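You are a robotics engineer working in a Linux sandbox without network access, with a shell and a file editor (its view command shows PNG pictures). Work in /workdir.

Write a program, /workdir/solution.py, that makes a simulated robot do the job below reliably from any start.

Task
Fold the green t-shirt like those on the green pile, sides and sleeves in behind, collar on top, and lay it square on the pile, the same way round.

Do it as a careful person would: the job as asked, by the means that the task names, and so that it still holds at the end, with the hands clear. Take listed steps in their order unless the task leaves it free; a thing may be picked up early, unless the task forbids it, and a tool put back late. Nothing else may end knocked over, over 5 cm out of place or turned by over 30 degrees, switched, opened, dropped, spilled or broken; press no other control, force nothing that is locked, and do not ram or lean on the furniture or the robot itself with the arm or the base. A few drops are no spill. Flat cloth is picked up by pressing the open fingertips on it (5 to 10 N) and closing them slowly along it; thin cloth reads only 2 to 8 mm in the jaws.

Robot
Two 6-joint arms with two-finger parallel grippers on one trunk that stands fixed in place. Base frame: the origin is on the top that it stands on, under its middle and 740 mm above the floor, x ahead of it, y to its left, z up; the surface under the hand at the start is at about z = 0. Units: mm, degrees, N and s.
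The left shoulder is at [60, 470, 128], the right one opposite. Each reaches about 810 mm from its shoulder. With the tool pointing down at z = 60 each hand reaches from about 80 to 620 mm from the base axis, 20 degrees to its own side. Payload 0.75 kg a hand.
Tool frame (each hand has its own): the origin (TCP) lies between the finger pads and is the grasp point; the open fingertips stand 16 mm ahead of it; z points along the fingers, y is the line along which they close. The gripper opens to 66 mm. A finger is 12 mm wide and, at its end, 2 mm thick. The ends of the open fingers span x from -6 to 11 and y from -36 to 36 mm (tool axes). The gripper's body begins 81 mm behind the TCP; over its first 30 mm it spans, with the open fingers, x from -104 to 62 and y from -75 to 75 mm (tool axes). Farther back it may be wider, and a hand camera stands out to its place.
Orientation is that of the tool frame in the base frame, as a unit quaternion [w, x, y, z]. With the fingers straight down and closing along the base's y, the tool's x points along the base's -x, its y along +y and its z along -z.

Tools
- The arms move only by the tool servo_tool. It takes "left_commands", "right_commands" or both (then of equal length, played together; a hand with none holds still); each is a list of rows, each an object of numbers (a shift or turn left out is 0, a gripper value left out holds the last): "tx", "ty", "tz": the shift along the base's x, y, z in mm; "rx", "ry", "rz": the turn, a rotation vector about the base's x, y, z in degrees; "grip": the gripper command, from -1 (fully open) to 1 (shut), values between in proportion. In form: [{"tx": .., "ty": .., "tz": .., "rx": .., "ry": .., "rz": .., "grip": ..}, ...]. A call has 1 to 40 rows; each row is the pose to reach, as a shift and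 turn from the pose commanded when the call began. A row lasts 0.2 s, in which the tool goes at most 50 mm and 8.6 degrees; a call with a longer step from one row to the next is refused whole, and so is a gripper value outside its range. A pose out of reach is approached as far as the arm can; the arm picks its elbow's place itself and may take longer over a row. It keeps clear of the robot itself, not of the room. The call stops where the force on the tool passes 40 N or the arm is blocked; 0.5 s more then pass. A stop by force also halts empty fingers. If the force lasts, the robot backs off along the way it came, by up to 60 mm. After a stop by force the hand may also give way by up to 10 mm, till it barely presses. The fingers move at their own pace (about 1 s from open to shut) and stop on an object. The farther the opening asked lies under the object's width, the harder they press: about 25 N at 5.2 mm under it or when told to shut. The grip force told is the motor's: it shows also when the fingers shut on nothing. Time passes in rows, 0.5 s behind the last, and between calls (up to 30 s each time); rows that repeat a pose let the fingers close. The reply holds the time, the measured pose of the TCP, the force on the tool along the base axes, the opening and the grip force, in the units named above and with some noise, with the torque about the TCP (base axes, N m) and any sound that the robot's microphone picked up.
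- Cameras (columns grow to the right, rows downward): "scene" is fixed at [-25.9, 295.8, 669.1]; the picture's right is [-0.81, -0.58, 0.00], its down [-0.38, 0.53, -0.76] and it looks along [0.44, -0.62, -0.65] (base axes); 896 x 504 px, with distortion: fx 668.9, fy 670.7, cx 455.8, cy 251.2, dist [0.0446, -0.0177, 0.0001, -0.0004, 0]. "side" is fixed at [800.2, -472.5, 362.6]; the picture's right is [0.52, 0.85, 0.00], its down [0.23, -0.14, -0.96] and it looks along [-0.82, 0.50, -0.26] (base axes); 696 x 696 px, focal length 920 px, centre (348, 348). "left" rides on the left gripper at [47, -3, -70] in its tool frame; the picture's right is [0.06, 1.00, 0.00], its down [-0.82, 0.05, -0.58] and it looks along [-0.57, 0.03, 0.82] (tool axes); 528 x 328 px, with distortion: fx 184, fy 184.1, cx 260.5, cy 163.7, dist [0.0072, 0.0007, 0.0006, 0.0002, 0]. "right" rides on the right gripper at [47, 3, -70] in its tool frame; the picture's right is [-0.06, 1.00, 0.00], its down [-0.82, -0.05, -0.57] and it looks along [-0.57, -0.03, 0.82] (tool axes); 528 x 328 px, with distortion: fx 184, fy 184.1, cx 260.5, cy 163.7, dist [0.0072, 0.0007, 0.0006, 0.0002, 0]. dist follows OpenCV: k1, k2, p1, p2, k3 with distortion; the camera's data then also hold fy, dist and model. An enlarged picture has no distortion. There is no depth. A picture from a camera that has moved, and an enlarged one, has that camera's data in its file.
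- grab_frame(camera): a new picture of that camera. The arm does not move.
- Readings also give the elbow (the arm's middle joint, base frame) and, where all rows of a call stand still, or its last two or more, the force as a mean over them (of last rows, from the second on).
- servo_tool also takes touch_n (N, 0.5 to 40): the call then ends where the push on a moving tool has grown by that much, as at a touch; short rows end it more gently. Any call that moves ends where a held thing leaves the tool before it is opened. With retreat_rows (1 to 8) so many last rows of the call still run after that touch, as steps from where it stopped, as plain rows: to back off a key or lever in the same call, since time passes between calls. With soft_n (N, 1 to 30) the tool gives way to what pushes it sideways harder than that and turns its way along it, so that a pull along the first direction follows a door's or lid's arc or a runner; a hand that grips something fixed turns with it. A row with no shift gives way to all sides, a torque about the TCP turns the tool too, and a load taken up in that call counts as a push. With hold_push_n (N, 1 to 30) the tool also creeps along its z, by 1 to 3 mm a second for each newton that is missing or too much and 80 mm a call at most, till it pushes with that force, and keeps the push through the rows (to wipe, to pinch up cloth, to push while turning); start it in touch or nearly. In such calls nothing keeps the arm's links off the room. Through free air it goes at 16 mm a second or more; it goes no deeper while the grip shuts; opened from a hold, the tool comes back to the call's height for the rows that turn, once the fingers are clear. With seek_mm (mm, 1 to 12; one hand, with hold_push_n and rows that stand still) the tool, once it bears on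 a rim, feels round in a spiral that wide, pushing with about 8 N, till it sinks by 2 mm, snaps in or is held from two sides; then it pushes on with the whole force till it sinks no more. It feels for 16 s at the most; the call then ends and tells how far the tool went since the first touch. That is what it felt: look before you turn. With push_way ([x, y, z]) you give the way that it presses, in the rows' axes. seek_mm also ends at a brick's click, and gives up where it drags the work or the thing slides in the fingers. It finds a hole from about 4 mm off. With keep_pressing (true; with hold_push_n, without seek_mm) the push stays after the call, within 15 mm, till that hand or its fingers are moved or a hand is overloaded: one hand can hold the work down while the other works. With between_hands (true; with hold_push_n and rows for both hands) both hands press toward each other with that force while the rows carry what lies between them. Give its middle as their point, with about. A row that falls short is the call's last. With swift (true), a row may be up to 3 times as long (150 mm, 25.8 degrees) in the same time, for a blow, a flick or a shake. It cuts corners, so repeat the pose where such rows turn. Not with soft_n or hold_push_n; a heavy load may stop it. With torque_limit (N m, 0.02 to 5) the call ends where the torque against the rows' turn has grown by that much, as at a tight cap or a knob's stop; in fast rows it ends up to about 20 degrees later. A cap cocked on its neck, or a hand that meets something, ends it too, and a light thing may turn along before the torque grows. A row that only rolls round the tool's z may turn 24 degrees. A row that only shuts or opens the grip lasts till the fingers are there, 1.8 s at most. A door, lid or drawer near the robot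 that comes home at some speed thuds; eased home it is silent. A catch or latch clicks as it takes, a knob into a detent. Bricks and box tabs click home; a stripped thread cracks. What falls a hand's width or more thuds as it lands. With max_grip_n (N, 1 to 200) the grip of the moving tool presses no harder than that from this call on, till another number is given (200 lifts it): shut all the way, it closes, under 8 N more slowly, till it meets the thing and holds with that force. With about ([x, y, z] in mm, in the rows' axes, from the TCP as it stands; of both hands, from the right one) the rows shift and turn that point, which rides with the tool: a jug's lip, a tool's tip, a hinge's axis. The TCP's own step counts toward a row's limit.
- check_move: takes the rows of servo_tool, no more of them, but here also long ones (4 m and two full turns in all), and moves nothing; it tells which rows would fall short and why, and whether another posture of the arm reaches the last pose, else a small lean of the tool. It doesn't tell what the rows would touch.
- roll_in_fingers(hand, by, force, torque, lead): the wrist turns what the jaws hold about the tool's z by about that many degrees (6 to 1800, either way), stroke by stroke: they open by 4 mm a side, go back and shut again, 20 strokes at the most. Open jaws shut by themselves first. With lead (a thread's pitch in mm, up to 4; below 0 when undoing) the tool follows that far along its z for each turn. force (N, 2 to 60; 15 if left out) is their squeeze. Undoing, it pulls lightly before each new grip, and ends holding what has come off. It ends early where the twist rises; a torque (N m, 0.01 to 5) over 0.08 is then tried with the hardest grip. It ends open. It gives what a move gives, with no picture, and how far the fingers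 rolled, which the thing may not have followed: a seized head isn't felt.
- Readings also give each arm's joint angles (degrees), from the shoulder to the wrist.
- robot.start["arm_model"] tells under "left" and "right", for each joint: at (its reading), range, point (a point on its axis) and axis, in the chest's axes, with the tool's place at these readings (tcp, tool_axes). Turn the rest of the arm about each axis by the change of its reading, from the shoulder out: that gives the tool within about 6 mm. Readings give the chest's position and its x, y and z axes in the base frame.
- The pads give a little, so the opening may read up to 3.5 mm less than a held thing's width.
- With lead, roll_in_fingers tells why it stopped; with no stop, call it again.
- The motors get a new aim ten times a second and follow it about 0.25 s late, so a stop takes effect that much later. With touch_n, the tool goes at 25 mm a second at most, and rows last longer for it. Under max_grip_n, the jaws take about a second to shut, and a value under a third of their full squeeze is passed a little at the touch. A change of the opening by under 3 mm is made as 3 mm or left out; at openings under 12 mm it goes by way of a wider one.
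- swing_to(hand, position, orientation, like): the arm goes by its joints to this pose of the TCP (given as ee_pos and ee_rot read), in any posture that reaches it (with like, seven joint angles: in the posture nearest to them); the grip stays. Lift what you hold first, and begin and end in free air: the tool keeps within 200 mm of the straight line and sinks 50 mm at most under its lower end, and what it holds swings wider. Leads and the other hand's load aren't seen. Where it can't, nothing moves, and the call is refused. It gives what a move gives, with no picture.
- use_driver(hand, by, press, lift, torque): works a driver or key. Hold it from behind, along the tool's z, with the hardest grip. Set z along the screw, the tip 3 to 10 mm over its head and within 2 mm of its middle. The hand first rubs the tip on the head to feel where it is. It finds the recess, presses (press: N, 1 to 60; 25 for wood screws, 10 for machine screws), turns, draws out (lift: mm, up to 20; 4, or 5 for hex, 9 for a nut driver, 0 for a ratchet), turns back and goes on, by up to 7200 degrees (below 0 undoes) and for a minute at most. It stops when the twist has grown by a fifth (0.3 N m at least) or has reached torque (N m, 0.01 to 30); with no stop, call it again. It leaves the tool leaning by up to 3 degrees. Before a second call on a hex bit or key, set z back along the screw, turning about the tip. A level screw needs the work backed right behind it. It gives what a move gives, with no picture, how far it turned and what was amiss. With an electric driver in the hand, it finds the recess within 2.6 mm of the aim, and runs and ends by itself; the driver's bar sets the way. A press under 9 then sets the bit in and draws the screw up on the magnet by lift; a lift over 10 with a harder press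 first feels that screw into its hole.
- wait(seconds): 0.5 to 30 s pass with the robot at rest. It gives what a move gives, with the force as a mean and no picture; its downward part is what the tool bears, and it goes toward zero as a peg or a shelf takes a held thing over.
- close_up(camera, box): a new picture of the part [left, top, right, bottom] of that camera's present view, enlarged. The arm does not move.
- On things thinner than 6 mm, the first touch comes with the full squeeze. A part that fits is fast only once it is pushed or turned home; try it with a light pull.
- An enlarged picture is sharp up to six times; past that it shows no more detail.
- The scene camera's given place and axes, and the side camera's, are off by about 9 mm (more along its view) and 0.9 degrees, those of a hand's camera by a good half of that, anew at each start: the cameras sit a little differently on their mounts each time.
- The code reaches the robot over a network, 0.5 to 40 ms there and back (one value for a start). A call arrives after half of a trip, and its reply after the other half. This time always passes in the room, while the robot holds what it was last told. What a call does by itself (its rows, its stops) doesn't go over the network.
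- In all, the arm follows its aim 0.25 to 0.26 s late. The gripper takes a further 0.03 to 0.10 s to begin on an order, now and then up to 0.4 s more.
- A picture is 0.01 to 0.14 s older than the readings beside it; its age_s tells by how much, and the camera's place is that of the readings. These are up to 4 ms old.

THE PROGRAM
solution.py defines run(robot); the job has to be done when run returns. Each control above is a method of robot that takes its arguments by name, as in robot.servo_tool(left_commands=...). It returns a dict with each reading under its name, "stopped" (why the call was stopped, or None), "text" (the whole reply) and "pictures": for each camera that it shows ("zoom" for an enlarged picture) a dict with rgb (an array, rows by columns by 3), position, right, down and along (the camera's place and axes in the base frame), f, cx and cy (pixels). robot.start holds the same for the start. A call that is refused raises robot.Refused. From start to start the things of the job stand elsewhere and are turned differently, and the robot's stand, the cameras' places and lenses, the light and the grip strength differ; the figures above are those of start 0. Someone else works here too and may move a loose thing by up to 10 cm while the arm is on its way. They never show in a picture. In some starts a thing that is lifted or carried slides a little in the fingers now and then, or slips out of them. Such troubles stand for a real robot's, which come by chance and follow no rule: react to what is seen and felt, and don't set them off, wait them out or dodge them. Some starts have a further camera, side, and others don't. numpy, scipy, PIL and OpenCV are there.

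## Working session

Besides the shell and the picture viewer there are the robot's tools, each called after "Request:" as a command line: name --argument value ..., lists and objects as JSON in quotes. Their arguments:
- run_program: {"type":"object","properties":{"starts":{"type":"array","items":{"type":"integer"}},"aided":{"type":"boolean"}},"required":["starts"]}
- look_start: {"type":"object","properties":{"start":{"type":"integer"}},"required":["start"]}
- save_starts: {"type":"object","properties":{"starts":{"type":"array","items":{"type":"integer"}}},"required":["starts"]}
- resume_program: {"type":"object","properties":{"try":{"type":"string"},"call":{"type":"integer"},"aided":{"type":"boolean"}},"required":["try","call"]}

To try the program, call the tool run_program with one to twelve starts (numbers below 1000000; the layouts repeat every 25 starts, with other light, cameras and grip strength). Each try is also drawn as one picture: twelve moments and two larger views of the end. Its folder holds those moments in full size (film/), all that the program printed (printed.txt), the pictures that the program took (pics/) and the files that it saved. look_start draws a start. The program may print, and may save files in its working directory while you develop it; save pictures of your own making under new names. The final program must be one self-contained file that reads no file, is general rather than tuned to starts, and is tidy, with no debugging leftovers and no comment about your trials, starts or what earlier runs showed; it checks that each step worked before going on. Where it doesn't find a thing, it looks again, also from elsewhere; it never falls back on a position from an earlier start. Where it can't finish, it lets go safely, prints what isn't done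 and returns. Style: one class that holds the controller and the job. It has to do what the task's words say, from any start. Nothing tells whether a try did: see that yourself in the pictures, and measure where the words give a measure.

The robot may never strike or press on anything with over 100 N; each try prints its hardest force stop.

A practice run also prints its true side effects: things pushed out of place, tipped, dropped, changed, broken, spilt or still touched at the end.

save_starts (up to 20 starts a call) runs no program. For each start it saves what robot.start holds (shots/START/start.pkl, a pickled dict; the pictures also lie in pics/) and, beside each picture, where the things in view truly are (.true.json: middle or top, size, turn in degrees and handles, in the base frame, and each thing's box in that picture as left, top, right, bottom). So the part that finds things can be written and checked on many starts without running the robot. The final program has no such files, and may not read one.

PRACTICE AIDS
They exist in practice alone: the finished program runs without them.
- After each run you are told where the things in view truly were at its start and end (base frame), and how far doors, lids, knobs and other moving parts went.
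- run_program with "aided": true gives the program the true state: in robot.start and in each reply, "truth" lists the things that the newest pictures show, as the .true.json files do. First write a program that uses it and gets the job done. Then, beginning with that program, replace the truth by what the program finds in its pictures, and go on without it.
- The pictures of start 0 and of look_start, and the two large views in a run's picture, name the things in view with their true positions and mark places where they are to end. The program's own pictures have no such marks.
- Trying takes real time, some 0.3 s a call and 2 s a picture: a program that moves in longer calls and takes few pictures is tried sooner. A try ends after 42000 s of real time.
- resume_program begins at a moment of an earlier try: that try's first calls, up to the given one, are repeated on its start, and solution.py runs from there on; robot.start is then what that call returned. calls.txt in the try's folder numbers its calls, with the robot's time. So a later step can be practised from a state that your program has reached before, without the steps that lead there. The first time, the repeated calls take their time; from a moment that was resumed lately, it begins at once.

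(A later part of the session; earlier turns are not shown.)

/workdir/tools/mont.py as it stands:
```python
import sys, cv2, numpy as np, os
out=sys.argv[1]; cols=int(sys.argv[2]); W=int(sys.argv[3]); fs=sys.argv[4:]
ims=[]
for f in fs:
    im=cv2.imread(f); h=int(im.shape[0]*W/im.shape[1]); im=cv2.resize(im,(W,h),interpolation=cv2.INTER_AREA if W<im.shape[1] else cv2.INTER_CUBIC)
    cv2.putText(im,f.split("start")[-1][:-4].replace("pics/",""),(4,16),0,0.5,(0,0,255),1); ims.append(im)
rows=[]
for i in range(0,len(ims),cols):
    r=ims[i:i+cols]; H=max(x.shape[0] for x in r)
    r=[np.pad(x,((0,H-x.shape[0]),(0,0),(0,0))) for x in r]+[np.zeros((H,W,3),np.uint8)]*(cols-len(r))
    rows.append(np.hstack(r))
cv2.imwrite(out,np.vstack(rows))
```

```bash
cd /workdir && cmp solution.py src/final_070.py && echo same && cat > view/t072.txt <<'EOF'
273 325 319 327 321 220 353 318 320 73
274 381 242 397 241 291 254 387 244 78
275 388 282 391 291 285 302 384 283 79
276 374 284 382 293 280 257 372 298 108
277 247 269 253 272 142 297 245 270 84
278 350 247 374 253 265 247 362 255 95
279 359 368 376 366 269 366 364 370 89
280 359 378 358 382 248 376 350 379 91
281 317 309 326 319 237 276 323 319 114
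282 357 386 358 379 254 391 356 383 79
283 348 352 350 360 258 314 344 362 113
284 271 291 268 284 164 310 269 287 71
EOF
python3 tools/judge.py 072 view/t072.txt && python3 tools/mont.py view/m.jpg 4 400 view/j/start27[3-9].jpg view/j/start28[0-4].jpg; ls; cat tools/judge.py
```

```text
same
273 stack 222x191 (pile 222x176) turn  0.0 | true mid   8   4 neck -103   3 | pile moved 7
274 stack 216x181 (pile 225x178) turn  3.0 | true mid  10  -1 neck  -96 -10 | pile moved 6
275 stack 226x189 (pile 224x177) turn  0.0 | true mid   5   9 neck -101  -0 | pile moved 4
276 stack 225x182 (pile 224x177) turn -4.0 | true mid   8  -8 neck -100 -11 | pile moved 14
277 stack 229x194 (pile 225x179) turn -3.5 | true mid   8   3 neck -105  16 | pile moved 2
278 stack 225x200 (pile 221x177) turn -4.5 | true mid  12  -3 neck  -97   0 | pile moved 14
279 stack 222x185 (pile 224x177) turn -0.5 | true mid  12  -4 neck  -95  -6 | pile moved 5
280 stack 229x178 (pile 224x176) turn  4.0 | true mid   8   3 neck -102  -1 | pile moved 9
281 stack 212x183 (pile 222x177) turn  0.0 | true mid   3  -1 neck  -96  -4 | pile moved 12
282 stack 221x175 (pile 226x177) turn  2.5 | true mid   3  -4 neck -102 -12 | pile moved 3
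283 stack 214x188 (pile 225x178) turn  1.5 | true mid   5  -4 neck  -98 -11 | pile moved 11
284 stack 218x181 (pile 222x176) turn  3.0 | true mid   0  -3 neck -107 -12 | pile moved 4
exp
pics
runs
shots
solution.py
src
start0
tools
view
# usage: judge.py RUN table ; table rows: start  homex homey  midx midy  neckx necky  pilex piley yaw
import sys,glob,json,pickle,os,numpy as np,cv2
run_,tab=sys.argv[1:3]
exec(open('/workdir/solution.py').read())
class R: pass
def pic(p):
    d=json.load(open(p[:-4]+'.json')); d['rgb']=cv2.imread(p)[...,::-1].copy(); return d
os.makedirs('/workdir/view/j',exist_ok=True)
for row in np.loadtxt(tab,ndmin=2):
    n=int(row[0]); d=f'/workdir/runs/{run_}_start{n}'
    r=R(); r.start=pickle.load(open(f'/workdir/shots/{n}/start.pkl','rb'))
    P=[p for p in sorted(glob.glob(d+'/pics/*.png')) if '/000_' not in p]; it=iter(P)
    f=ShirtFolder(r); f.park=lambda *a:None; f.look_from=lambda h,p: f.view_of(h,pic(next(it)))
    f.survey_shirt(); f.find_pile()
    off=f.pile.middle-row[1:3]; c=row[7:9]; h=row[9]-90; A=f.axes(h)
    v=f.view_of('left',pic(P[-1])); b=f.measure(v,c,h,56)
    im=f.plan_view(v,f.grid(c+off,h+180,150,140,.5),56)[0].copy()
    cv2.rectangle(im,(280-189,300-229),(280+189,300+229),(255,80,0),1)
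    cv2.imwrite(f'/workdir/view/j/start{n}.jpg',im[...,::-1])
    mid,neck=(row[3:5]-c)@A.T,(row[5:7]-c)@A.T
    print(n,'stack %.0fx%.0f (pile %.0fx%.0f) turn %4.1f'%(b.length,b.width,f.pile.length,f.pile.width,b.heading-h),'| true mid %3.0f %3.0f neck %4.0f %3.0f'%(*mid,*neck),'| pile moved %.0f'%np.linalg.norm(c-row[1:3]))
```

View /workdir/view/m.jpg

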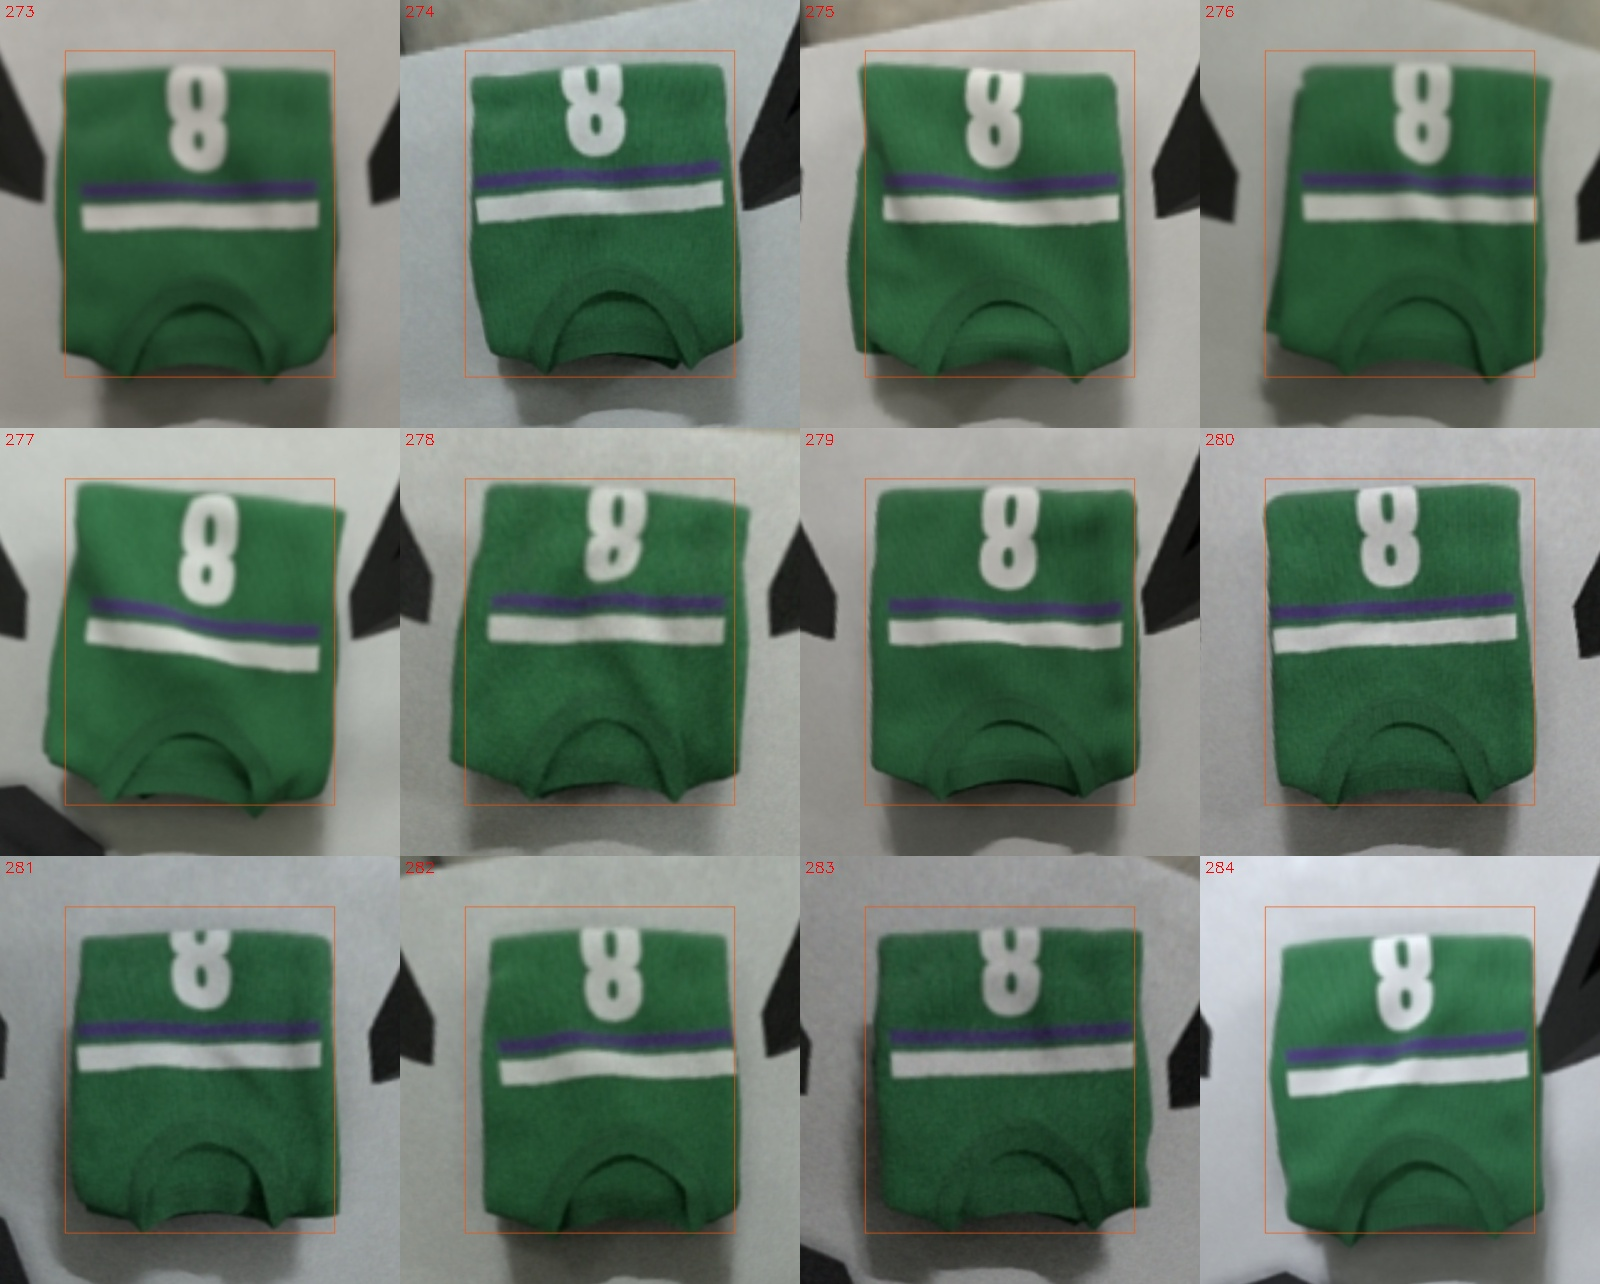

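```bash
cd /workdir && ls runs | tail -30; ls runs/072_start277 runs/072_start277/film; cat runs/072_start27[57]/printed.txt runs/072_start284/printed.txt; cat tools/replay.py
```

```text
064_start249
065_start259
066_start253
067_start257
068_start259
069_start257
070_start261
070_start262
070_start263
070_start264
070_start265
070_start266
070_start267
070_start268
070_start269
070_start270
070_start271
070_start272
072_start273
072_start274
072_start275
072_start276
072_start277
072_start278
072_start279
072_start280
072_start281
072_start282
072_start283
072_start284
runs/072_start277:
calls.txt
film
film.png
pics
printed.txt
solution.py

runs/072_start277/film:
00_0s.png
01_23s.png
02_46s.png
03_64s.png
04_81s.png
05_101s.png
06_122s.png
07_146s.png
08_173s.png
09_203s.png
10_241s.png
11_271s.png
The shirt lies folded on the pile.
The shirt lies folded on the pile.
The shirt lies folded on the pile.
# usage: replay.py RUN start... : rectified overview pictures of an unaided try
import sys,glob,json,pickle,os,numpy as np,cv2
exec(open('/workdir/solution.py').read())
class R: pass
def pic(p):
    d=json.load(open(p[:-4]+'.json')); d['rgb']=cv2.imread(p)[...,::-1].copy(); return d
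os.system('rm -rf /workdir/view/r; mkdir -p /workdir/view/r')
for n in map(int,sys.argv[2:]):
    d=f'/workdir/runs/{sys.argv[1]}_start{n}'
    r=R(); r.start=pickle.load(open(f'/workdir/shots/{n}/start.pkl','rb'))
    P=[p for p in sorted(glob.glob(d+'/pics/*.png')) if '/000_' not in p]; it=iter(P)
    f=ShirtFolder(r); f.park=lambda *a:None; f.look_from=lambda h,p: f.view_of(h,pic(next(it)))
    f.survey_shirt(); f.find_pile(); rest=list(it)[3:]
    print(n,'top',f.top,'pile',f.pile.middle,f.pile.heading)
    for p in rest[1:]:
        h=p.split('_')[-1][:-4]; v=f.view_of(h,pic(p)); c=f.camera_pose(v)
        if c[2,3]<250: continue
        z=7 if abs(c[2,3]-370)<15 and h=='right' else 12 if h=='right' else 32 if c[2,3]<362 else 56
        mid=c[:2,3]+[200 if z==7 else 90,0]; b=f.measure(v,mid,0,z)
        if b is None: continue
        print('  ',p[-13:],z,b.middle.round(),b.heading,round(b.length),round(b.width))
        cv2.imwrite(f'/workdir/view/r/start{n}_{p.split("/")[-1][:3]}.jpg',f.plan_view(v,f.grid(b.middle,b.heading+180,250 if z==7 else 150,233 if z==7 else 140,.5),z)[0][...,::-1])
```

```bash
cd /workdir && python3 tools/replay.py 072 275 277 284 && python3 tools/mont.py view/m2.jpg 6 300 view/r/*.jpg; ls view/r; ls runs/072_start277/pics | grep png
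```

```text
275 top 43.0 pile [387.72445277 280.56803274] -9.0
   081_right.png 7 [295. -99.] -0.5 463 175
   106_right.png 12 [182. -97.] -2.0 232 185
   116_right.png 12 [ 260. -133.] -2.0 226 187
   /120_left.png 32 [388. 280.] -9.5 223 179
   /132_left.png 56 [378. 143.] 9.5 206 164
   135_right.png 12 [ 261. -133.] -1.0 224 187
   /167_left.png 56 [378. 156.] 8.5 219 191
   /180_left.png 56 [374. 152.] 7.5 222 189
   /193_left.png 56 [380. 292.] -12.0 224 187
277 top 37.0 pile [243.41033289 276.70213042] -3.5
   081_right.png 7 [296. -89.] 0.5 456 187
   106_right.png 12 [185. -83.] 1.5 238 195
   116_right.png 12 [ 261. -133.] -1.0 231 196
   /120_left.png 32 [242. 277.] -4.0 222 176
   /132_left.png 32 [245. 148.] 9.5 223 176
   135_right.png 12 [ 261. -132.] -1.0 231 195
   /168_left.png 56 [244. 161.] 0.0 222 200
   /180_left.png 56 [242. 157.] 2.0 225 196
   /192_left.png 56 [241. 151.] 1.5 227 196
   /205_left.png 56 [236. 283.] -12.0 228 195
284 top 41.0 pile [276.75302107 287.28802466] -15.5
   084_right.png 7 [294. -97.] 0.0 452 171
   109_right.png 12 [184. -98.] 0.0 230 179
   119_right.png 12 [ 261. -134.] 1.0 226 181
   /123_left.png 56 [270. 290.] -15.0 206 163
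   /135_left.png 56 [255. 146.] 9.5 204 161
   138_right.png 12 [ 259. -135.] 0.0 224 179
   /170_left.png 56 [254. 138.] 11.5 214 184
   /183_left.png 56 [250. 141.] 10.5 215 182
   /196_left.png 56 [261. 284.] -15.0 219 182
start275_081.jpg
start275_106.jpg
start275_116.jpg
start275_120.jpg
start275_132.jpg
start275_135.jpg
start275_167.jpg
start275_180.jpg
start275_193.jpg
start277_081.jpg
start277_106.jpg
start277_116.jpg
start277_120.jpg
start277_132.jpg
start277_135.jpg
start277_168.jpg
start277_180.jpg
start277_192.jpg
start277_205.jpg
start284_084.jpg
start284_109.jpg
start284_119.jpg
start284_123.jpg
start284_135.jpg
start284_138.jpg
start284_170.jpg
start284_183.jpg
start284_196.jpg
000_left.png
000_right.png
000_scene.png
000_side.png
005_right.png
008_right.png
012_right.png
015_right.png
019_right.png
024_left.png
028_left.png
031_left.png
035_left.png
040_left.png
043_left.png
047_left.png
050_left.png
062_left.png
067_right.png
078_right.png
081_right.png
085_right.png
086_left.png
089_right.png
090_left.png
106_right.png
116_right.png
120_left.png
132_left.png
135_right.png
138_right.png
139_left.png
168_left.png
180_left.png
192_left.png
205_left.png
```

View /workdir/runs/072_start277/film.png

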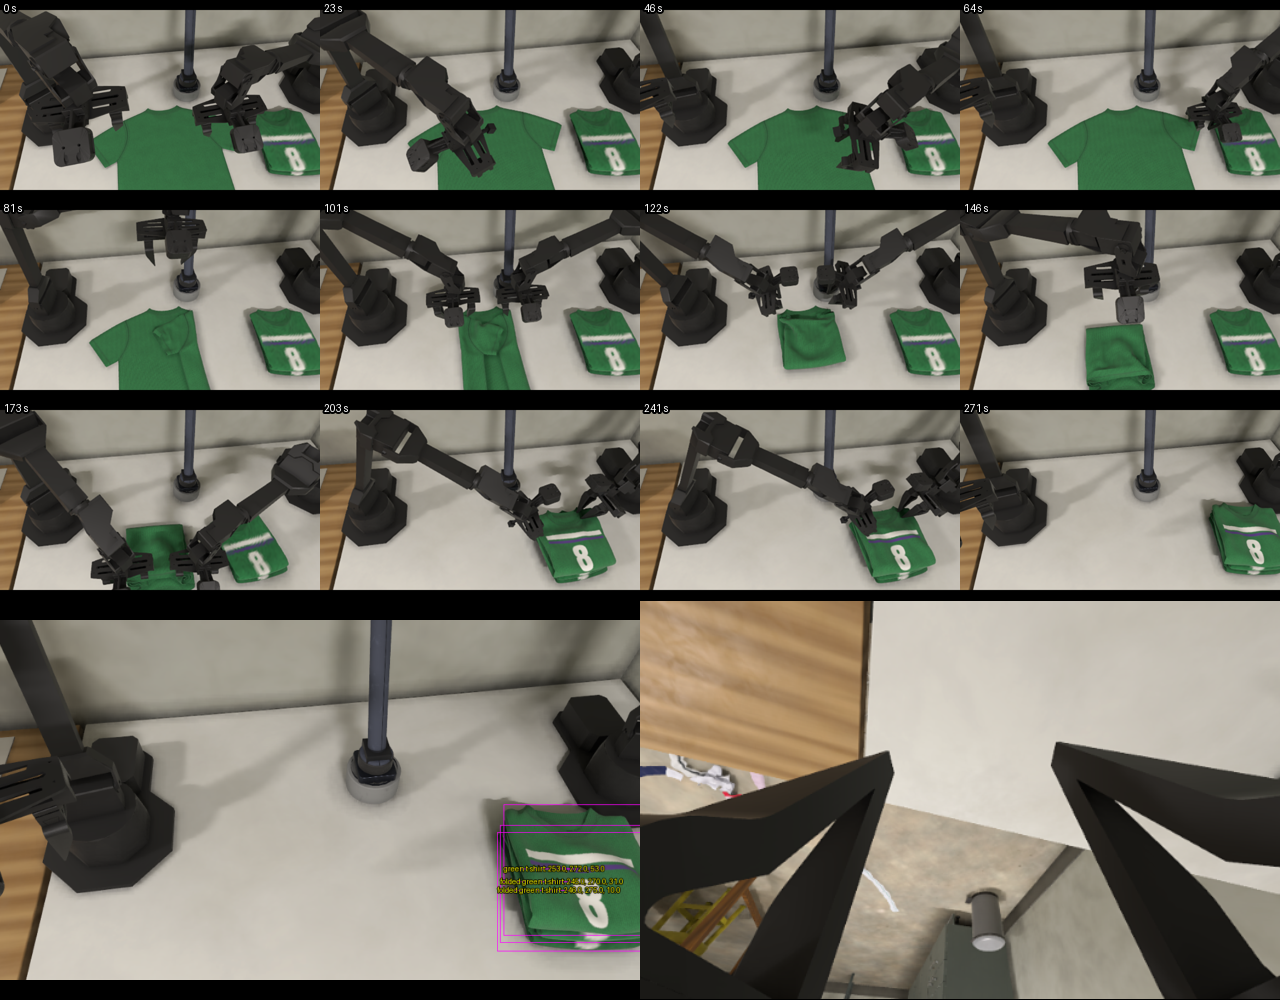

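```bash
cd /workdir && sed -n 1,480p solution.py
```

```text
"""Fold the green t-shirt like those on the green pile and lay it on the pile.

The shirt lies face down with its neck toward the robot. Its sides are swung in by the cuffs and its hem is carried up
to the shoulders. It is then turned round, taken in both hands and laid over onto the pile, collar up. All is measured
with the hand cameras. Units are mm and degrees in the base frame; a heading is an angle about z from the x axis.
"""
from types import SimpleNamespace

import cv2
import numpy as np
from scipy.ndimage import map_coordinates
from scipy.spatial.transform import Rotation

HANDS = ("left", "right")
SIDE = {"left": 1, "right": -1}
PARK = {"left": [300, 400, 280, -20, 0, 0], "right": [300, -420, 280, 20, 0, 0]}
UP = np.array([0.0, 0.0, 1.0])
ALONG, ACROSS = 0, 1
TIP = 16.0            # fingertips ahead of the TCP
OPENING = 66.0
STEP = 2.0            # mesh of the grids on which pictures are measured
CLOTH_Z = 2.5         # height at which the border of flat cloth is seen
WRIST_BEND = 116.0    # the wrist bends no farther than this
ELBOW_ROOM = 65.0     # an elbow swings no farther out than this beyond its shoulder, clear of a wall

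EASE = 8.0                                  # extra width between the side folds, for the cloth in their bends
CUFF_DROP = {"left": 28.0, "right": 36.0}   # a cuff is let go this high, clear of the layers under it
HEM_SHORT = 28.0                            # the hem is laid this far short of the neck's tips
HOLD_BACK = 48.0                            # the folded shirt is held this far behind the neck's tips
BITE = 35.0                                 # and this far in from its sides
TAUT = 8.0, 15.0                            # each hand draws it outward this far to carry it and to lay it down
RELEASE = 22.0                              # it is let go this high over the pile
STROKE = 20.0                               # and its top is felt for from this height
SAG = {"left": 0.0, "right": 8.0}           # the right arm is stretched out there and sinks as it moves
WORK_SPOT = np.array([258.0, -135.0])       # both hands can take the folded shirt here
PILE_SPOT = 145.0, 5.0                      # y and heading at which both hands reach over the pile

# Half the outline of a t-shirt, (along from its middle toward the hem, across), as a first guess for the fit:
# neck line, shoulder, the cuff's two ends, armpit, hem corner.
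TEE = np.array([[-209, 0], [-212, 25], [-218, 42], [-226, 52], [-212, 70], [-187, 135], [-157, 195],
                [-115, 263], [-21, 204], [-38, 166], [226, 166]], float)
CUFF_TOP, CUFF_LOW, HEM = 7, 8, 10

# Expected size of an arm's errors: six joint zeros, then the turn and shift of its camera on the mount.
ARM_SPREAD = np.r_[np.radians([1.5, 1.5, 1.5, 2.5, 2.0, 2.5]), np.radians([0.5] * 3), [3.0] * 3]


class ShirtFolder:
    """The controller for both arms and the steps of the job. A step that cannot be done raises RuntimeError."""

    def __init__(self, robot):
        self.robot = robot
        self.state = robot.start
        self.links, self.mount, self.errors = {}, {}, {}    # each arm's model, its camera's mount, their errors
        self.aim, self.yaw = {}, {}                         # the pose and yaw that each hand was last sent to
        self.taken = {}                                     # for each hand that holds cloth, where it took it
        self.shirt = self.packet = self.narrowest = None    # the open shirt, the folded one, its narrower half's width
        self.pile = self.top = None                         # the pile's box and its height
        for hand in HANDS:
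            model = robot.start["arm_model"][hand]
            points = np.array(model["point"] + [model["tcp"]], float) + robot.start["chest position"]
            shoulder, elbow, wrist, tcp = points[[1, 3, 5, 7]]
            self.links[hand] = shoulder, *np.linalg.norm([elbow - shoulder, wrist - elbow, tcp - wrist], axis=1)
            self.aim[hand] = self.reading(hand)
            self.mount[hand] = np.linalg.inv(self.aim[hand]) @ self.given_pose(robot.start["pictures"][hand])
            self.errors[hand] = np.zeros(12)
            self.yaw[hand] = 0.0

    # ------------------------------------------------------------------ geometry

    @staticmethod
    def frame(rotation, position):
        pose = np.eye(4)
        pose[:3, :3], pose[:3, 3] = rotation, position
        return pose

    @staticmethod
    def turn(vector):
        return cv2.Rodrigues(np.asarray(vector, float))[0]

    @staticmethod
    def way(degrees):
        return np.array([np.cos(np.radians(degrees)), np.sin(np.radians(degrees))])

    def axes(self, degrees):
        """The way of a heading and the way to its left, as rows."""
        return np.array([self.way(degrees), self.way(degrees + 90)])

    @staticmethod
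    def heading(vector):
        return np.degrees(np.arctan2(vector[1], vector[0]))

    def pose_of(self, place):
        """The tool's pose at a place: (x, y, z of the fingertips, yaw, lean of the tips toward x, toward y)."""
        rotation = (self.turn(np.radians([place[5], -place[4], 0])) @ self.turn(UP * np.radians(place[3]))
                    @ np.diag([-1.0, 1.0, -1.0]))
        return self.frame(rotation, place[:3] - TIP * rotation[:, 2])

    def place_of(self, pose, near_yaw):
        fingers = pose[:3, 2]
        lean = fingers[:2] / max(np.hypot(*fingers[:2]), 1e-9) * np.degrees(np.arccos(np.clip(-fingers[2], -1, 1)))
        yaw = self.heading(self.turn(np.radians([-lean[1], lean[0], 0])) @ -pose[:3, 0])
        return np.r_[pose[:3, 3] + TIP * fingers, near_yaw + (yaw - near_yaw + 180) % 360 - 180, lean]

    def joints(self, hand, pose):
        """The six joint axes, and a point on each, with the tool at this pose."""
        shoulder, upper, fore, tool = self.links[hand]
        wrist = pose[:3, 3] - tool * pose[:3, 2]
        span = np.linalg.norm(wrist - shoulder)
        out = (wrist - shoulder) / span
        pitch = np.array([-out[1], out[0], 0]) / np.hypot(*out[:2])
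        along = (upper ** 2 - fore ** 2 + span ** 2) / (2 * span)
        elbow = shoulder + out * along + np.cross(out, pitch) * np.sqrt(max(upper ** 2 - along ** 2, 0))
        forearm = (wrist - elbow) / np.linalg.norm(wrist - elbow)
        bend = np.cross(forearm, pose[:3, 2])
        axes = UP, pitch, pitch, forearm, bend / np.linalg.norm(bend), pose[:3, 2]
        return axes, (shoulder, shoulder, elbow, wrist, wrist, wrist)

    def true_pose(self, hand, pose, errors=None, joints=None):
        """Where the tool is when the motors read this pose."""
        errors = self.errors[hand] if errors is None else errors
        change = np.eye(4)
        for axis, point, angle in zip(*(joints or self.joints(hand, pose)), errors):
            rotation = self.turn(axis * angle)
            change = change @ self.frame(rotation, point - rotation @ point)
        return change @ pose

    def motor_pose(self, hand, place):
        """What the motors must read for the fingertips to be at this place."""
        wanted = pose = self.pose_of(place)
        for _ in range(3):
            pose = pose @ np.linalg.inv(self.true_pose(hand, pose)) @ wanted
        return pose

    def reading(self, hand):
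        w, x, y, z = self.state[hand + "_ee_rot"]
        return self.frame(Rotation.from_quat([x, y, z, w]).as_matrix(), self.state[hand + "_ee_pos"])

    def where(self, hand):
        return self.place_of(self.true_pose(hand, self.reading(hand)), self.yaw[hand])

    def aimed(self, hand):
        return self.place_of(self.true_pose(hand, self.aim[hand]), self.yaw[hand])

    def reachable(self, hand, place, margin=7):
        """The place, with the fingers leaning as far as it takes to keep arm, wrist and elbow within their room."""
        place, (shoulder, upper, fore, _) = np.array(place, float), self.links[hand]
        outward = (place[:2] - shoulder[:2]) / np.linalg.norm(place[:2] - shoulder[:2])
        for _ in range(60):
            axes, points = self.joints(hand, self.motor_pose(hand, place))
            stretched = np.linalg.norm(points[3] - shoulder) > upper + fore - margin
            if stretched or axes[3] @ axes[5] < np.cos(np.radians(WRIST_BEND)):
                place[4:] += outward
            elif SIDE[hand] * (points[2] - shoulder)[1] > ELBOW_ROOM:
                place[4:] -= outward
            else:
                break
        return place

    # ------------------------------------------------------------------ motion

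    def rows_through(self, starts, legs, speed):
        """Places row by row for hands that go through their waypoints in step."""
        rows = {hand: [] for hand in legs}
        last = dict(starts)
        for index in range(max(map(len, legs.values()))):
            goals = {hand: np.asarray(way[min(index, len(way) - 1)], float) for hand, way in legs.items()}
            steps = [goals[hand] - last[hand] for hand in legs]
            count = max(1, *(int(np.ceil(max(np.linalg.norm(s[:3]) / speed, np.linalg.norm(s[3:]) / 7.8)))
                             for s in steps))
            for hand, step in zip(legs, steps):
                rows[hand] += [last[hand] + step * (k + 1) / count for k in range(count)]
            last = goals
        return rows

    def play(self, rows, grips=None, **options):
        """Send rows of places and tell whether all were reached. Grips are openings; the last one holds."""
        for first in range(0, len(next(iter(rows.values()))), 40):
            commands = {}
            for hand, places in rows.items():
                base, commands[hand + "_commands"] = self.aim[hand], []
                for index, place in enumerate(places[first:first + 40], first):
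                    pose = self.motor_pose(hand, place)
                    twist = Rotation.from_matrix(pose[:3, :3] @ base[:3, :3].T).as_rotvec(degrees=True)
                    row = dict(zip(("tx", "ty", "tz", "rx", "ry", "rz"),
                                   map(float, (*(pose[:3, 3] - base[:3, 3]), *twist))))
                    if grips and hand in grips:
                        opening = np.take(grips[hand], index, mode="clip")
                        row["grip"] = float(np.clip(1 - 2 * opening / OPENING, -1, 1))
                    commands[hand + "_commands"].append(row)
                self.aim[hand], self.yaw[hand] = pose, place[3]
            self.state = self.robot.servo_tool(**commands, **options)
            if self.state["stopped"] or "out of reach" in self.state["text"]:
                for hand in rows:
                    self.aim[hand] = self.reading(hand)
                return False
        return True

    def move(self, legs, speed=44.0, grips=None, free=True, **options):
        """Go through waypoints. A free hand starts from where it is, which takes out what it lagged behind."""
        if free:
            self.aim.update({hand: self.reading(hand) for hand in legs})
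        return self.play(self.rows_through({hand: self.aimed(hand) for hand in legs}, legs, speed), grips, **options)

    def go(self, legs, **options):
        """Move through waypoints that are first brought within each arm's reach."""
        legs = {hand: [self.reachable(hand, place) for place in way] for hand, way in legs.items()}
        return self.move(legs, **options)

    def drag(self, hand, stretches, force, speed):
        """Press the fingertips down and slide them through stretches of places, at whatever height they bear."""
        press = dict(hold_push_n=force, push_way=[0, 0, -1])
        self.play({hand: [self.aimed(hand)] * 5}, **press)
        for places in stretches:
            level = self.where(hand)[2]
            if not self.go({hand: [np.r_[place[:2], level, place[3:]] for place in places]}, speed=speed, **press):
                break

    def rise(self, hands, height):
        self.go({hand: [self.where(hand) + np.r_[height * UP, 0, 0, 0]] for hand in hands})

    def park(self, *hands):
        self.go({hand: [PARK[hand]] for hand in hands}, grips=dict.fromkeys(hands, OPENING))

    # ------------------------------------------------------------------ pictures

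    def given_pose(self, picture):
        left, _, right = np.linalg.svd(np.array([picture["right"], picture["down"], picture["along"]], float).T)
        return self.frame(left @ right, picture["position"])

    def look(self, hand):
        picture = self.robot.grab_frame(camera=hand)["pictures"][hand]
        return self.view_of(hand, picture)

    def look_from(self, hand, place):
        self.go({hand: [place]}, grips={hand: OPENING})
        self.state = self.robot.wait(seconds=0.5)
        return self.look(hand)

    def view_of(self, hand, picture):
        """A hand's picture with its lens and with the arm's posture in which it was taken."""
        tool = self.given_pose(picture) @ np.linalg.inv(self.mount[hand])
        matrix = [[picture["f"], 0, picture["cx"]], [0, picture.get("fy", picture["f"]), picture["cy"]], [0, 0, 1]]
        lens = np.array(matrix, float), np.array(picture.get("dist", np.zeros(5)), float)
        return dict(picture, hand=hand, tool=tool, joints=self.joints(hand, tool), lens=lens)

    def camera_pose(self, view, errors=None):
        hand = view["hand"]
        errors = self.errors[hand] if errors is None else errors
        return (self.true_pose(hand, view["tool"], errors, view["joints"]) @ self.mount[hand]
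                @ self.frame(self.turn(errors[6:9]), errors[9:]))

    @staticmethod
    def rays(view, pixels):
        flat = cv2.undistortPoints(np.asarray(pixels, float).reshape(-1, 1, 2), *view["lens"]).reshape(-1, 2)
        return np.c_[flat, np.ones(len(flat))]

    @staticmethod
    def on_level(camera, rays, height):
        ways = rays @ camera[:3, :3].T
        return camera[:2, 3] + ways[:, :2] * ((height - camera[2, 3]) / np.minimum(ways[:, 2], -0.02))[:, None]

    def pixels_of(self, view, points):
        camera = self.camera_pose(view)
        local = (points - camera[:3, 3]) @ camera[:3, :3]
        x, y = (local[..., k] / np.maximum(local[..., 2], 1.0) for k in (0, 1))
        matrix, (k1, k2, p1, p2, _) = view["lens"]
        square = np.minimum(x * x + y * y, 5.0)
        scale = 1 + k1 * square + k2 * square ** 2
        x, y = (x * scale + 2 * p1 * x * y + p2 * (square + 2 * x * x),
                y * scale + 2 * p2 * x * y + p1 * (square + 2 * y * y))
        return np.float32(matrix[0, 0] * x + matrix[0, 2]), np.float32(matrix[1, 1] * y + matrix[1, 2])

    @staticmethod
    def is_green(rgb):
        smooth = cv2.GaussianBlur(rgb.astype(np.float32), (0, 0), 0.7)
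        return (smooth[..., 1] - smooth[..., ::2].max(axis=2)) / (smooth[..., 1] + 12) > 0.16

    def border(self, view):
        """Rays to the border between green cloth and the light top, and to points a pixel farther along it."""
        green = self.is_green(view["rgb"]).astype(np.uint8)
        contours = [c[:, 0] for c in cv2.findContours(green, cv2.RETR_EXTERNAL, cv2.CHAIN_APPROX_NONE)[0]
                    if cv2.contourArea(c) > 200]
        if not contours:
            return np.zeros((0, 3)), np.zeros((0, 3))
        points = np.vstack(contours)[::3]
        points = points[(points > 4).all(axis=1) & (points < np.array(green.shape[::-1]) - 5).all(axis=1)]
        slope = np.dstack(np.gradient(cv2.GaussianBlur(green.astype(np.float32), (0, 0), 1.5))[::-1])
        outward = -slope[points[:, 1], points[:, 0]]
        outward /= np.linalg.norm(outward, axis=1, keepdims=True) + 1e-9
        offsets = np.arange(-3, 4.01, 0.5)
        samples = points[:, None] + outward[:, None] * offsets[:, None]
        profile = map_coordinates(view["rgb"][..., ::2].sum(axis=2, dtype=float), samples.T[::-1], order=1).T
        dark, light = profile[:, :2].mean(axis=1), profile[:, -2:].mean(axis=1)
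        share = np.clip((light[:, None] - profile) / (light - dark + 1e-6)[:, None], 0, 1)
        points = points + outward * (offsets[0] - 0.25 + 0.5 * share.sum(axis=1))[:, None]
        clear = (light > dark + 60) & (light > 140)
        if not clear.any():
            return np.zeros((0, 3)), np.zeros((0, 3))
        return self.rays(view, points[clear]), self.rays(view, (points + outward[:, ::-1] * [-1, 1])[clear])

    def plan_view(self, view, grid, height):
        """The picture redrawn on a grid of table points, and for each: 1 cloth, -1 bare, 0 hidden."""
        columns, rows = self.pixels_of(view, np.dstack([grid, np.full(grid.shape[:2], height)]))
        light = cv2.erode(cv2.blur(view["rgb"], (3, 3)).min(axis=2), np.ones((2, 2))) > 62
        kind = np.where(self.is_green(view["rgb"]), 1.0, -1.0 * light).astype(np.float32)
        return [cv2.remap(layer, columns, rows, cv2.INTER_LINEAR) for layer in (view["rgb"], kind)]

    def grid(self, middle, heading, half_length, half_width, step):
        """Table points in rows along the heading and columns to its left."""
        along, across = np.meshgrid(np.arange(-half_length, half_length + 0.1, step),
                                    np.arange(-half_width, half_width + 0.1, step), indexing="ij")
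        return middle + along[..., None] * self.way(heading) + across[..., None] * self.way(heading + 90)

    # ------------------------------------------------------------------ the open shirt and the arms' errors

    def outline(self, shirt):
        """A shirt is (x, y, heading from neck to hem, its half outline); this gives its corners, anticlockwise."""
        half = shirt[3:].reshape(-1, 2)
        whole = np.vstack([half[:0:-1], half * [1, -1]])
        return shirt[:2] + whole @ self.axes(shirt[2])

    def match_shirt(self, view):
        """The rough place of the open shirt in one picture, or None."""
        step, reach = 6.0, 372.0
        grid = self.grid(np.array([300.0, 0.0]), 0, 600, 840, step)
        kind = self.plan_view(view, grid, CLOTH_Z)[1]
        best = 0.35, None
        for heading in range(-180, 180, 5):
            corners = np.int32((self.outline(np.r_[0, 0, heading, TEE.ravel()])[:, ::-1] + reach) / step + 0.5)
            inside = cv2.fillPoly(np.zeros((int(2 * reach / step) + 1,) * 2, np.float32), [corners], 1.0)
            score = cv2.matchTemplate(kind, 2 * inside - cv2.dilate(inside, np.ones((9, 9))), cv2.TM_CCORR)
            row, column = np.unravel_index(score.argmax(), score.shape)
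            if score.max() / inside.sum() > best[0]:
                best = score.max() / inside.sum(), np.r_[grid[row, column] + reach, heading, TEE.ravel()]
        return best[1]

    def nearest_sides(self, view, errors, corners):
        """For each border point: the nearest side of the outline that runs alike, its distance, a pixel's size."""
        camera = self.camera_pose(view, errors)
        points, ahead = (self.on_level(camera, rays, CLOTH_Z) for rays in view["border"])
        tangents = (points - ahead) / np.linalg.norm(ahead - points, axis=1, keepdims=True)
        sides = np.roll(corners, -1, axis=0) - corners
        lengths = np.linalg.norm(sides, axis=1)
        offsets = points[:, None] - corners
        share = np.clip((offsets * sides).sum(axis=2) / lengths ** 2, 0, 1)
        gaps = np.linalg.norm(offsets - share[..., None] * sides, axis=2)
        gaps[tangents @ (sides / lengths[:, None]).T < 0.75] = 1e3
        pixel = np.linalg.norm(np.c_[points - camera[:2, 3], np.full(len(points), camera[2, 3])], axis=1) / view["f"]
        return gaps.argmin(axis=1), gaps.min(axis=1), pixel

    @staticmethod
    def misfit(corners, side, points):
        """How far each point lies inside its side of an outline."""
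        run, off = (np.roll(corners, -1, axis=0) - corners)[side], points - corners[side]
        return (run[:, 0] * off[:, 1] - run[:, 1] * off[:, 0]) / np.linalg.norm(run, axis=1)

    def adjust(self, views, shirt, gates, fit_arms=True):
        """Fit the shirt's outline and both arms' errors to the borders in all views, within ever narrower gates."""
        guess = np.r_[shirt[:3], TEE.ravel(), np.zeros(24)]
        shape_spread = np.full(TEE.shape, 8.0)
        shape_spread[0, 1] = 0.01
        spread = np.r_[200, 200, 30, shape_spread.ravel(), ARM_SPREAD, ARM_SPREAD]
        values = np.r_[shirt, self.errors["left"], self.errors["right"]]
        own = {"left": slice(len(shirt), len(shirt) + 12), "right": slice(len(shirt) + 12, None)}
        free = np.arange(len(values) if fit_arms else 3)
        for gate in gates:
            normal, pull = np.diag(spread ** -2.0), (guess - values) / spread ** 2
            nudges = np.diag(spread * 1e-4)
            outlines = [self.outline((values + nudge)[:len(shirt)]) for nudge in nudges[:len(shirt)]]
            corners = self.outline(values[:len(shirt)])
            for view in views:
                part = own[view["hand"]]
                side, gap, pixel = self.nearest_sides(view, values[part], corners)
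                near = gap < gate
                view["matched"] = np.sum(gap < 3)
                side, pixel, rays = side[near], pixel[near], view["border"][0][near]
                points = self.on_level(self.camera_pose(view, values[part]), rays, CLOTH_Z)
                now = self.misfit(corners, side, points)
                slopes = np.zeros((len(now), len(values)))
                for k, other in enumerate(outlines):
                    slopes[:, k] = (self.misfit(other, side, points) - now) / nudges[k, k]
                for k in range(len(values))[part]:
                    moved = self.on_level(self.camera_pose(view, (values + nudges[k])[part]), rays, CLOTH_Z)
                    slopes[:, k] = (self.misfit(corners, side, moved) - now) / nudges[k, k]
                weight = 1 / (9 * (1 + (0.5 * pixel) ** 2 + (gate / 6) ** 2) * (1 + (3 * now / gate) ** 2))
                normal += slopes.T * weight @ slopes
                pull -= slopes.T @ (weight * now)
            values[free] += np.linalg.solve(normal[np.ix_(free, free)], pull[free])
        for hand in HANDS:
            self.errors[hand] = values[own[hand]]
        return values[:len(shirt)]

    def survey_shirt(self):
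        """Find the open shirt. Its outline, seen from eight poses, also shows the errors of both arms."""
        tour = {"right": [[-155, 0, 284, 0, 0, 0], [15, -150, 145, 90, 0, 0],
                          [195, 0, 185, 175, 5, 9], [15, -30, 185, -70, 0, 10]],
                "left": [[-155, 100, 284, 0, 0, 0], [15, 150, 145, -90, 0, 0],
                         [135, 100, 135, -170, 10, -17], [15, 70, 185, 80, 0, -20]]}
        self.park(*HANDS)
        for _ in range(3):
            shirt, views = self.spot_shirt(), []
            middle = np.r_[shirt[:2], 0, 0, 0, 0]
            for hand, places in tour.items():
                for place in places:
                    views.append(self.look_from(hand, middle + place))
                    views[-1]["border"] = self.border(views[-1])
                    shirt = self.adjust(views, shirt, (60, 40, 25, 12))
                self.park(hand)
            self.shirt = self.adjust(views, shirt, (8, 5, 5))
            if min(view["matched"] for view in views) >= 60:
                return
            self.errors = {hand: np.zeros(12) for hand in HANDS}
        raise RuntimeError("the views of the open shirt do not agree")

    def spot_shirt(self):
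        """Search the table for the open shirt; gives its rough place."""
        for hand, y in (("right", -100), ("right", -250), ("left", 100)):
            shirt = self.match_shirt(self.look_from(hand, [130, y, 284, 0, 0, 0]))
            if shirt is None:
                self.park(hand)
            elif abs(shirt[2]) > 35:
                raise RuntimeError("the shirt's neck does not point toward the robot")
            else:
                return shirt
        raise RuntimeError("no open green t-shirt was seen")

    def overlook(self, hand):
        """Look over the whole shirt and, while enough of its outline shows, take up any shift of it."""
        view = self.look_from(hand, np.r_[self.on_shirt(-155, 50 + 50 * SIDE[hand]), 284, self.shirt[2], 0, 0])
        view["border"] = self.border(view)
        shirt = self.adjust([view], self.shirt, (20, 10, 6), fit_arms=False)
        if view["matched"] < 70:
            rough = self.match_shirt(view)
            if rough is not None:
                shirt = self.adjust([view], np.r_[rough[:3], self.shirt[3:]], (40, 20, 10, 6), fit_arms=False)
        if view["matched"] >= 70:
            self.shirt = shirt
        return view

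    def on_shirt(self, along, across):
        return self.shirt[:2] + np.array([along, across]) @ self.axes(self.shirt[2])

    def open_area(self, view, grid, heading, height):
        """The grid points that the open shirt covers in a view, with a rim round them."""
        eye = self.camera_pose(view)[:3, 3]
        seen = eye[:2] + (self.outline(self.shirt) - eye[:2]) * (eye[2] - height) / (eye[2] - CLOTH_Z)
        corners = np.int32((seen - grid[0, 0]) @ self.axes(heading).T / STEP)[:, ::-1].copy()
        area = cv2.fillPoly(np.zeros(grid.shape[:2], np.uint8), [corners], 1)
        return cv2.polylines(area, [corners], True, 1, thickness=11) > 0

    def cloth_beyond(self, view, side, line):
        """The shirt's points (along, outward) that lie clearly outside a side's fold line."""
        grid = self.grid(self.shirt[:2], self.shirt[2], 260, 300, STEP)
        cloth = (self.plan_view(view, grid, 6)[1] > 0) & self.open_area(view, grid, self.shirt[2], 6)
        cloth = cv2.morphologyEx(np.uint8(cloth), cv2.MORPH_OPEN, np.ones((7, 7))) > 0
        points = (grid[cloth] - self.shirt[:2]) @ self.axes(self.shirt[2]).T * [1, side]
        return points[points[:, 1] > line + 25]

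    # ------------------------------------------------------------------ folded things

    def patches(self, view, middle, heading, height):
        """The table points of each green patch round a place, but for the shirt while the pile is sought."""
        grid = self.grid(np.asarray(middle, float), heading, 330, 330, STEP)
        green = cv2.morphologyEx(np.uint8(self.plan_view(view, grid, height)[1] > 0), cv2.MORPH_OPEN, np.ones((2, 2)))
        if self.pile is None:
            green[self.open_area(view, grid, heading, height)] = 0
        count, labels = cv2.connectedComponents(cv2.morphologyEx(green, cv2.MORPH_CLOSE, np.ones((25, 3))))
        patches = [grid[(labels == label) & (green > 0)] for label in range(1, count)]
        return [points for points in patches if len(points) * STEP ** 2 > 12000]

    def measure(self, view, middle, heading, height):
        """The box round the folded thing nearest to a place, with the thing's points in the box's axes, or None."""
        patches = self.patches(view, middle, heading, height)
        points = min(patches, key=lambda patch: np.linalg.norm(patch.mean(axis=0) - middle), default=None)
        if points is None or np.linalg.norm(points.mean(axis=0) - middle) > 160:
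            return None

        def area(angle):
            return np.prod(np.ptp(np.percentile(points[::3] @ self.axes(angle).T, [1.5, 98.5], axis=0), axis=0))
```

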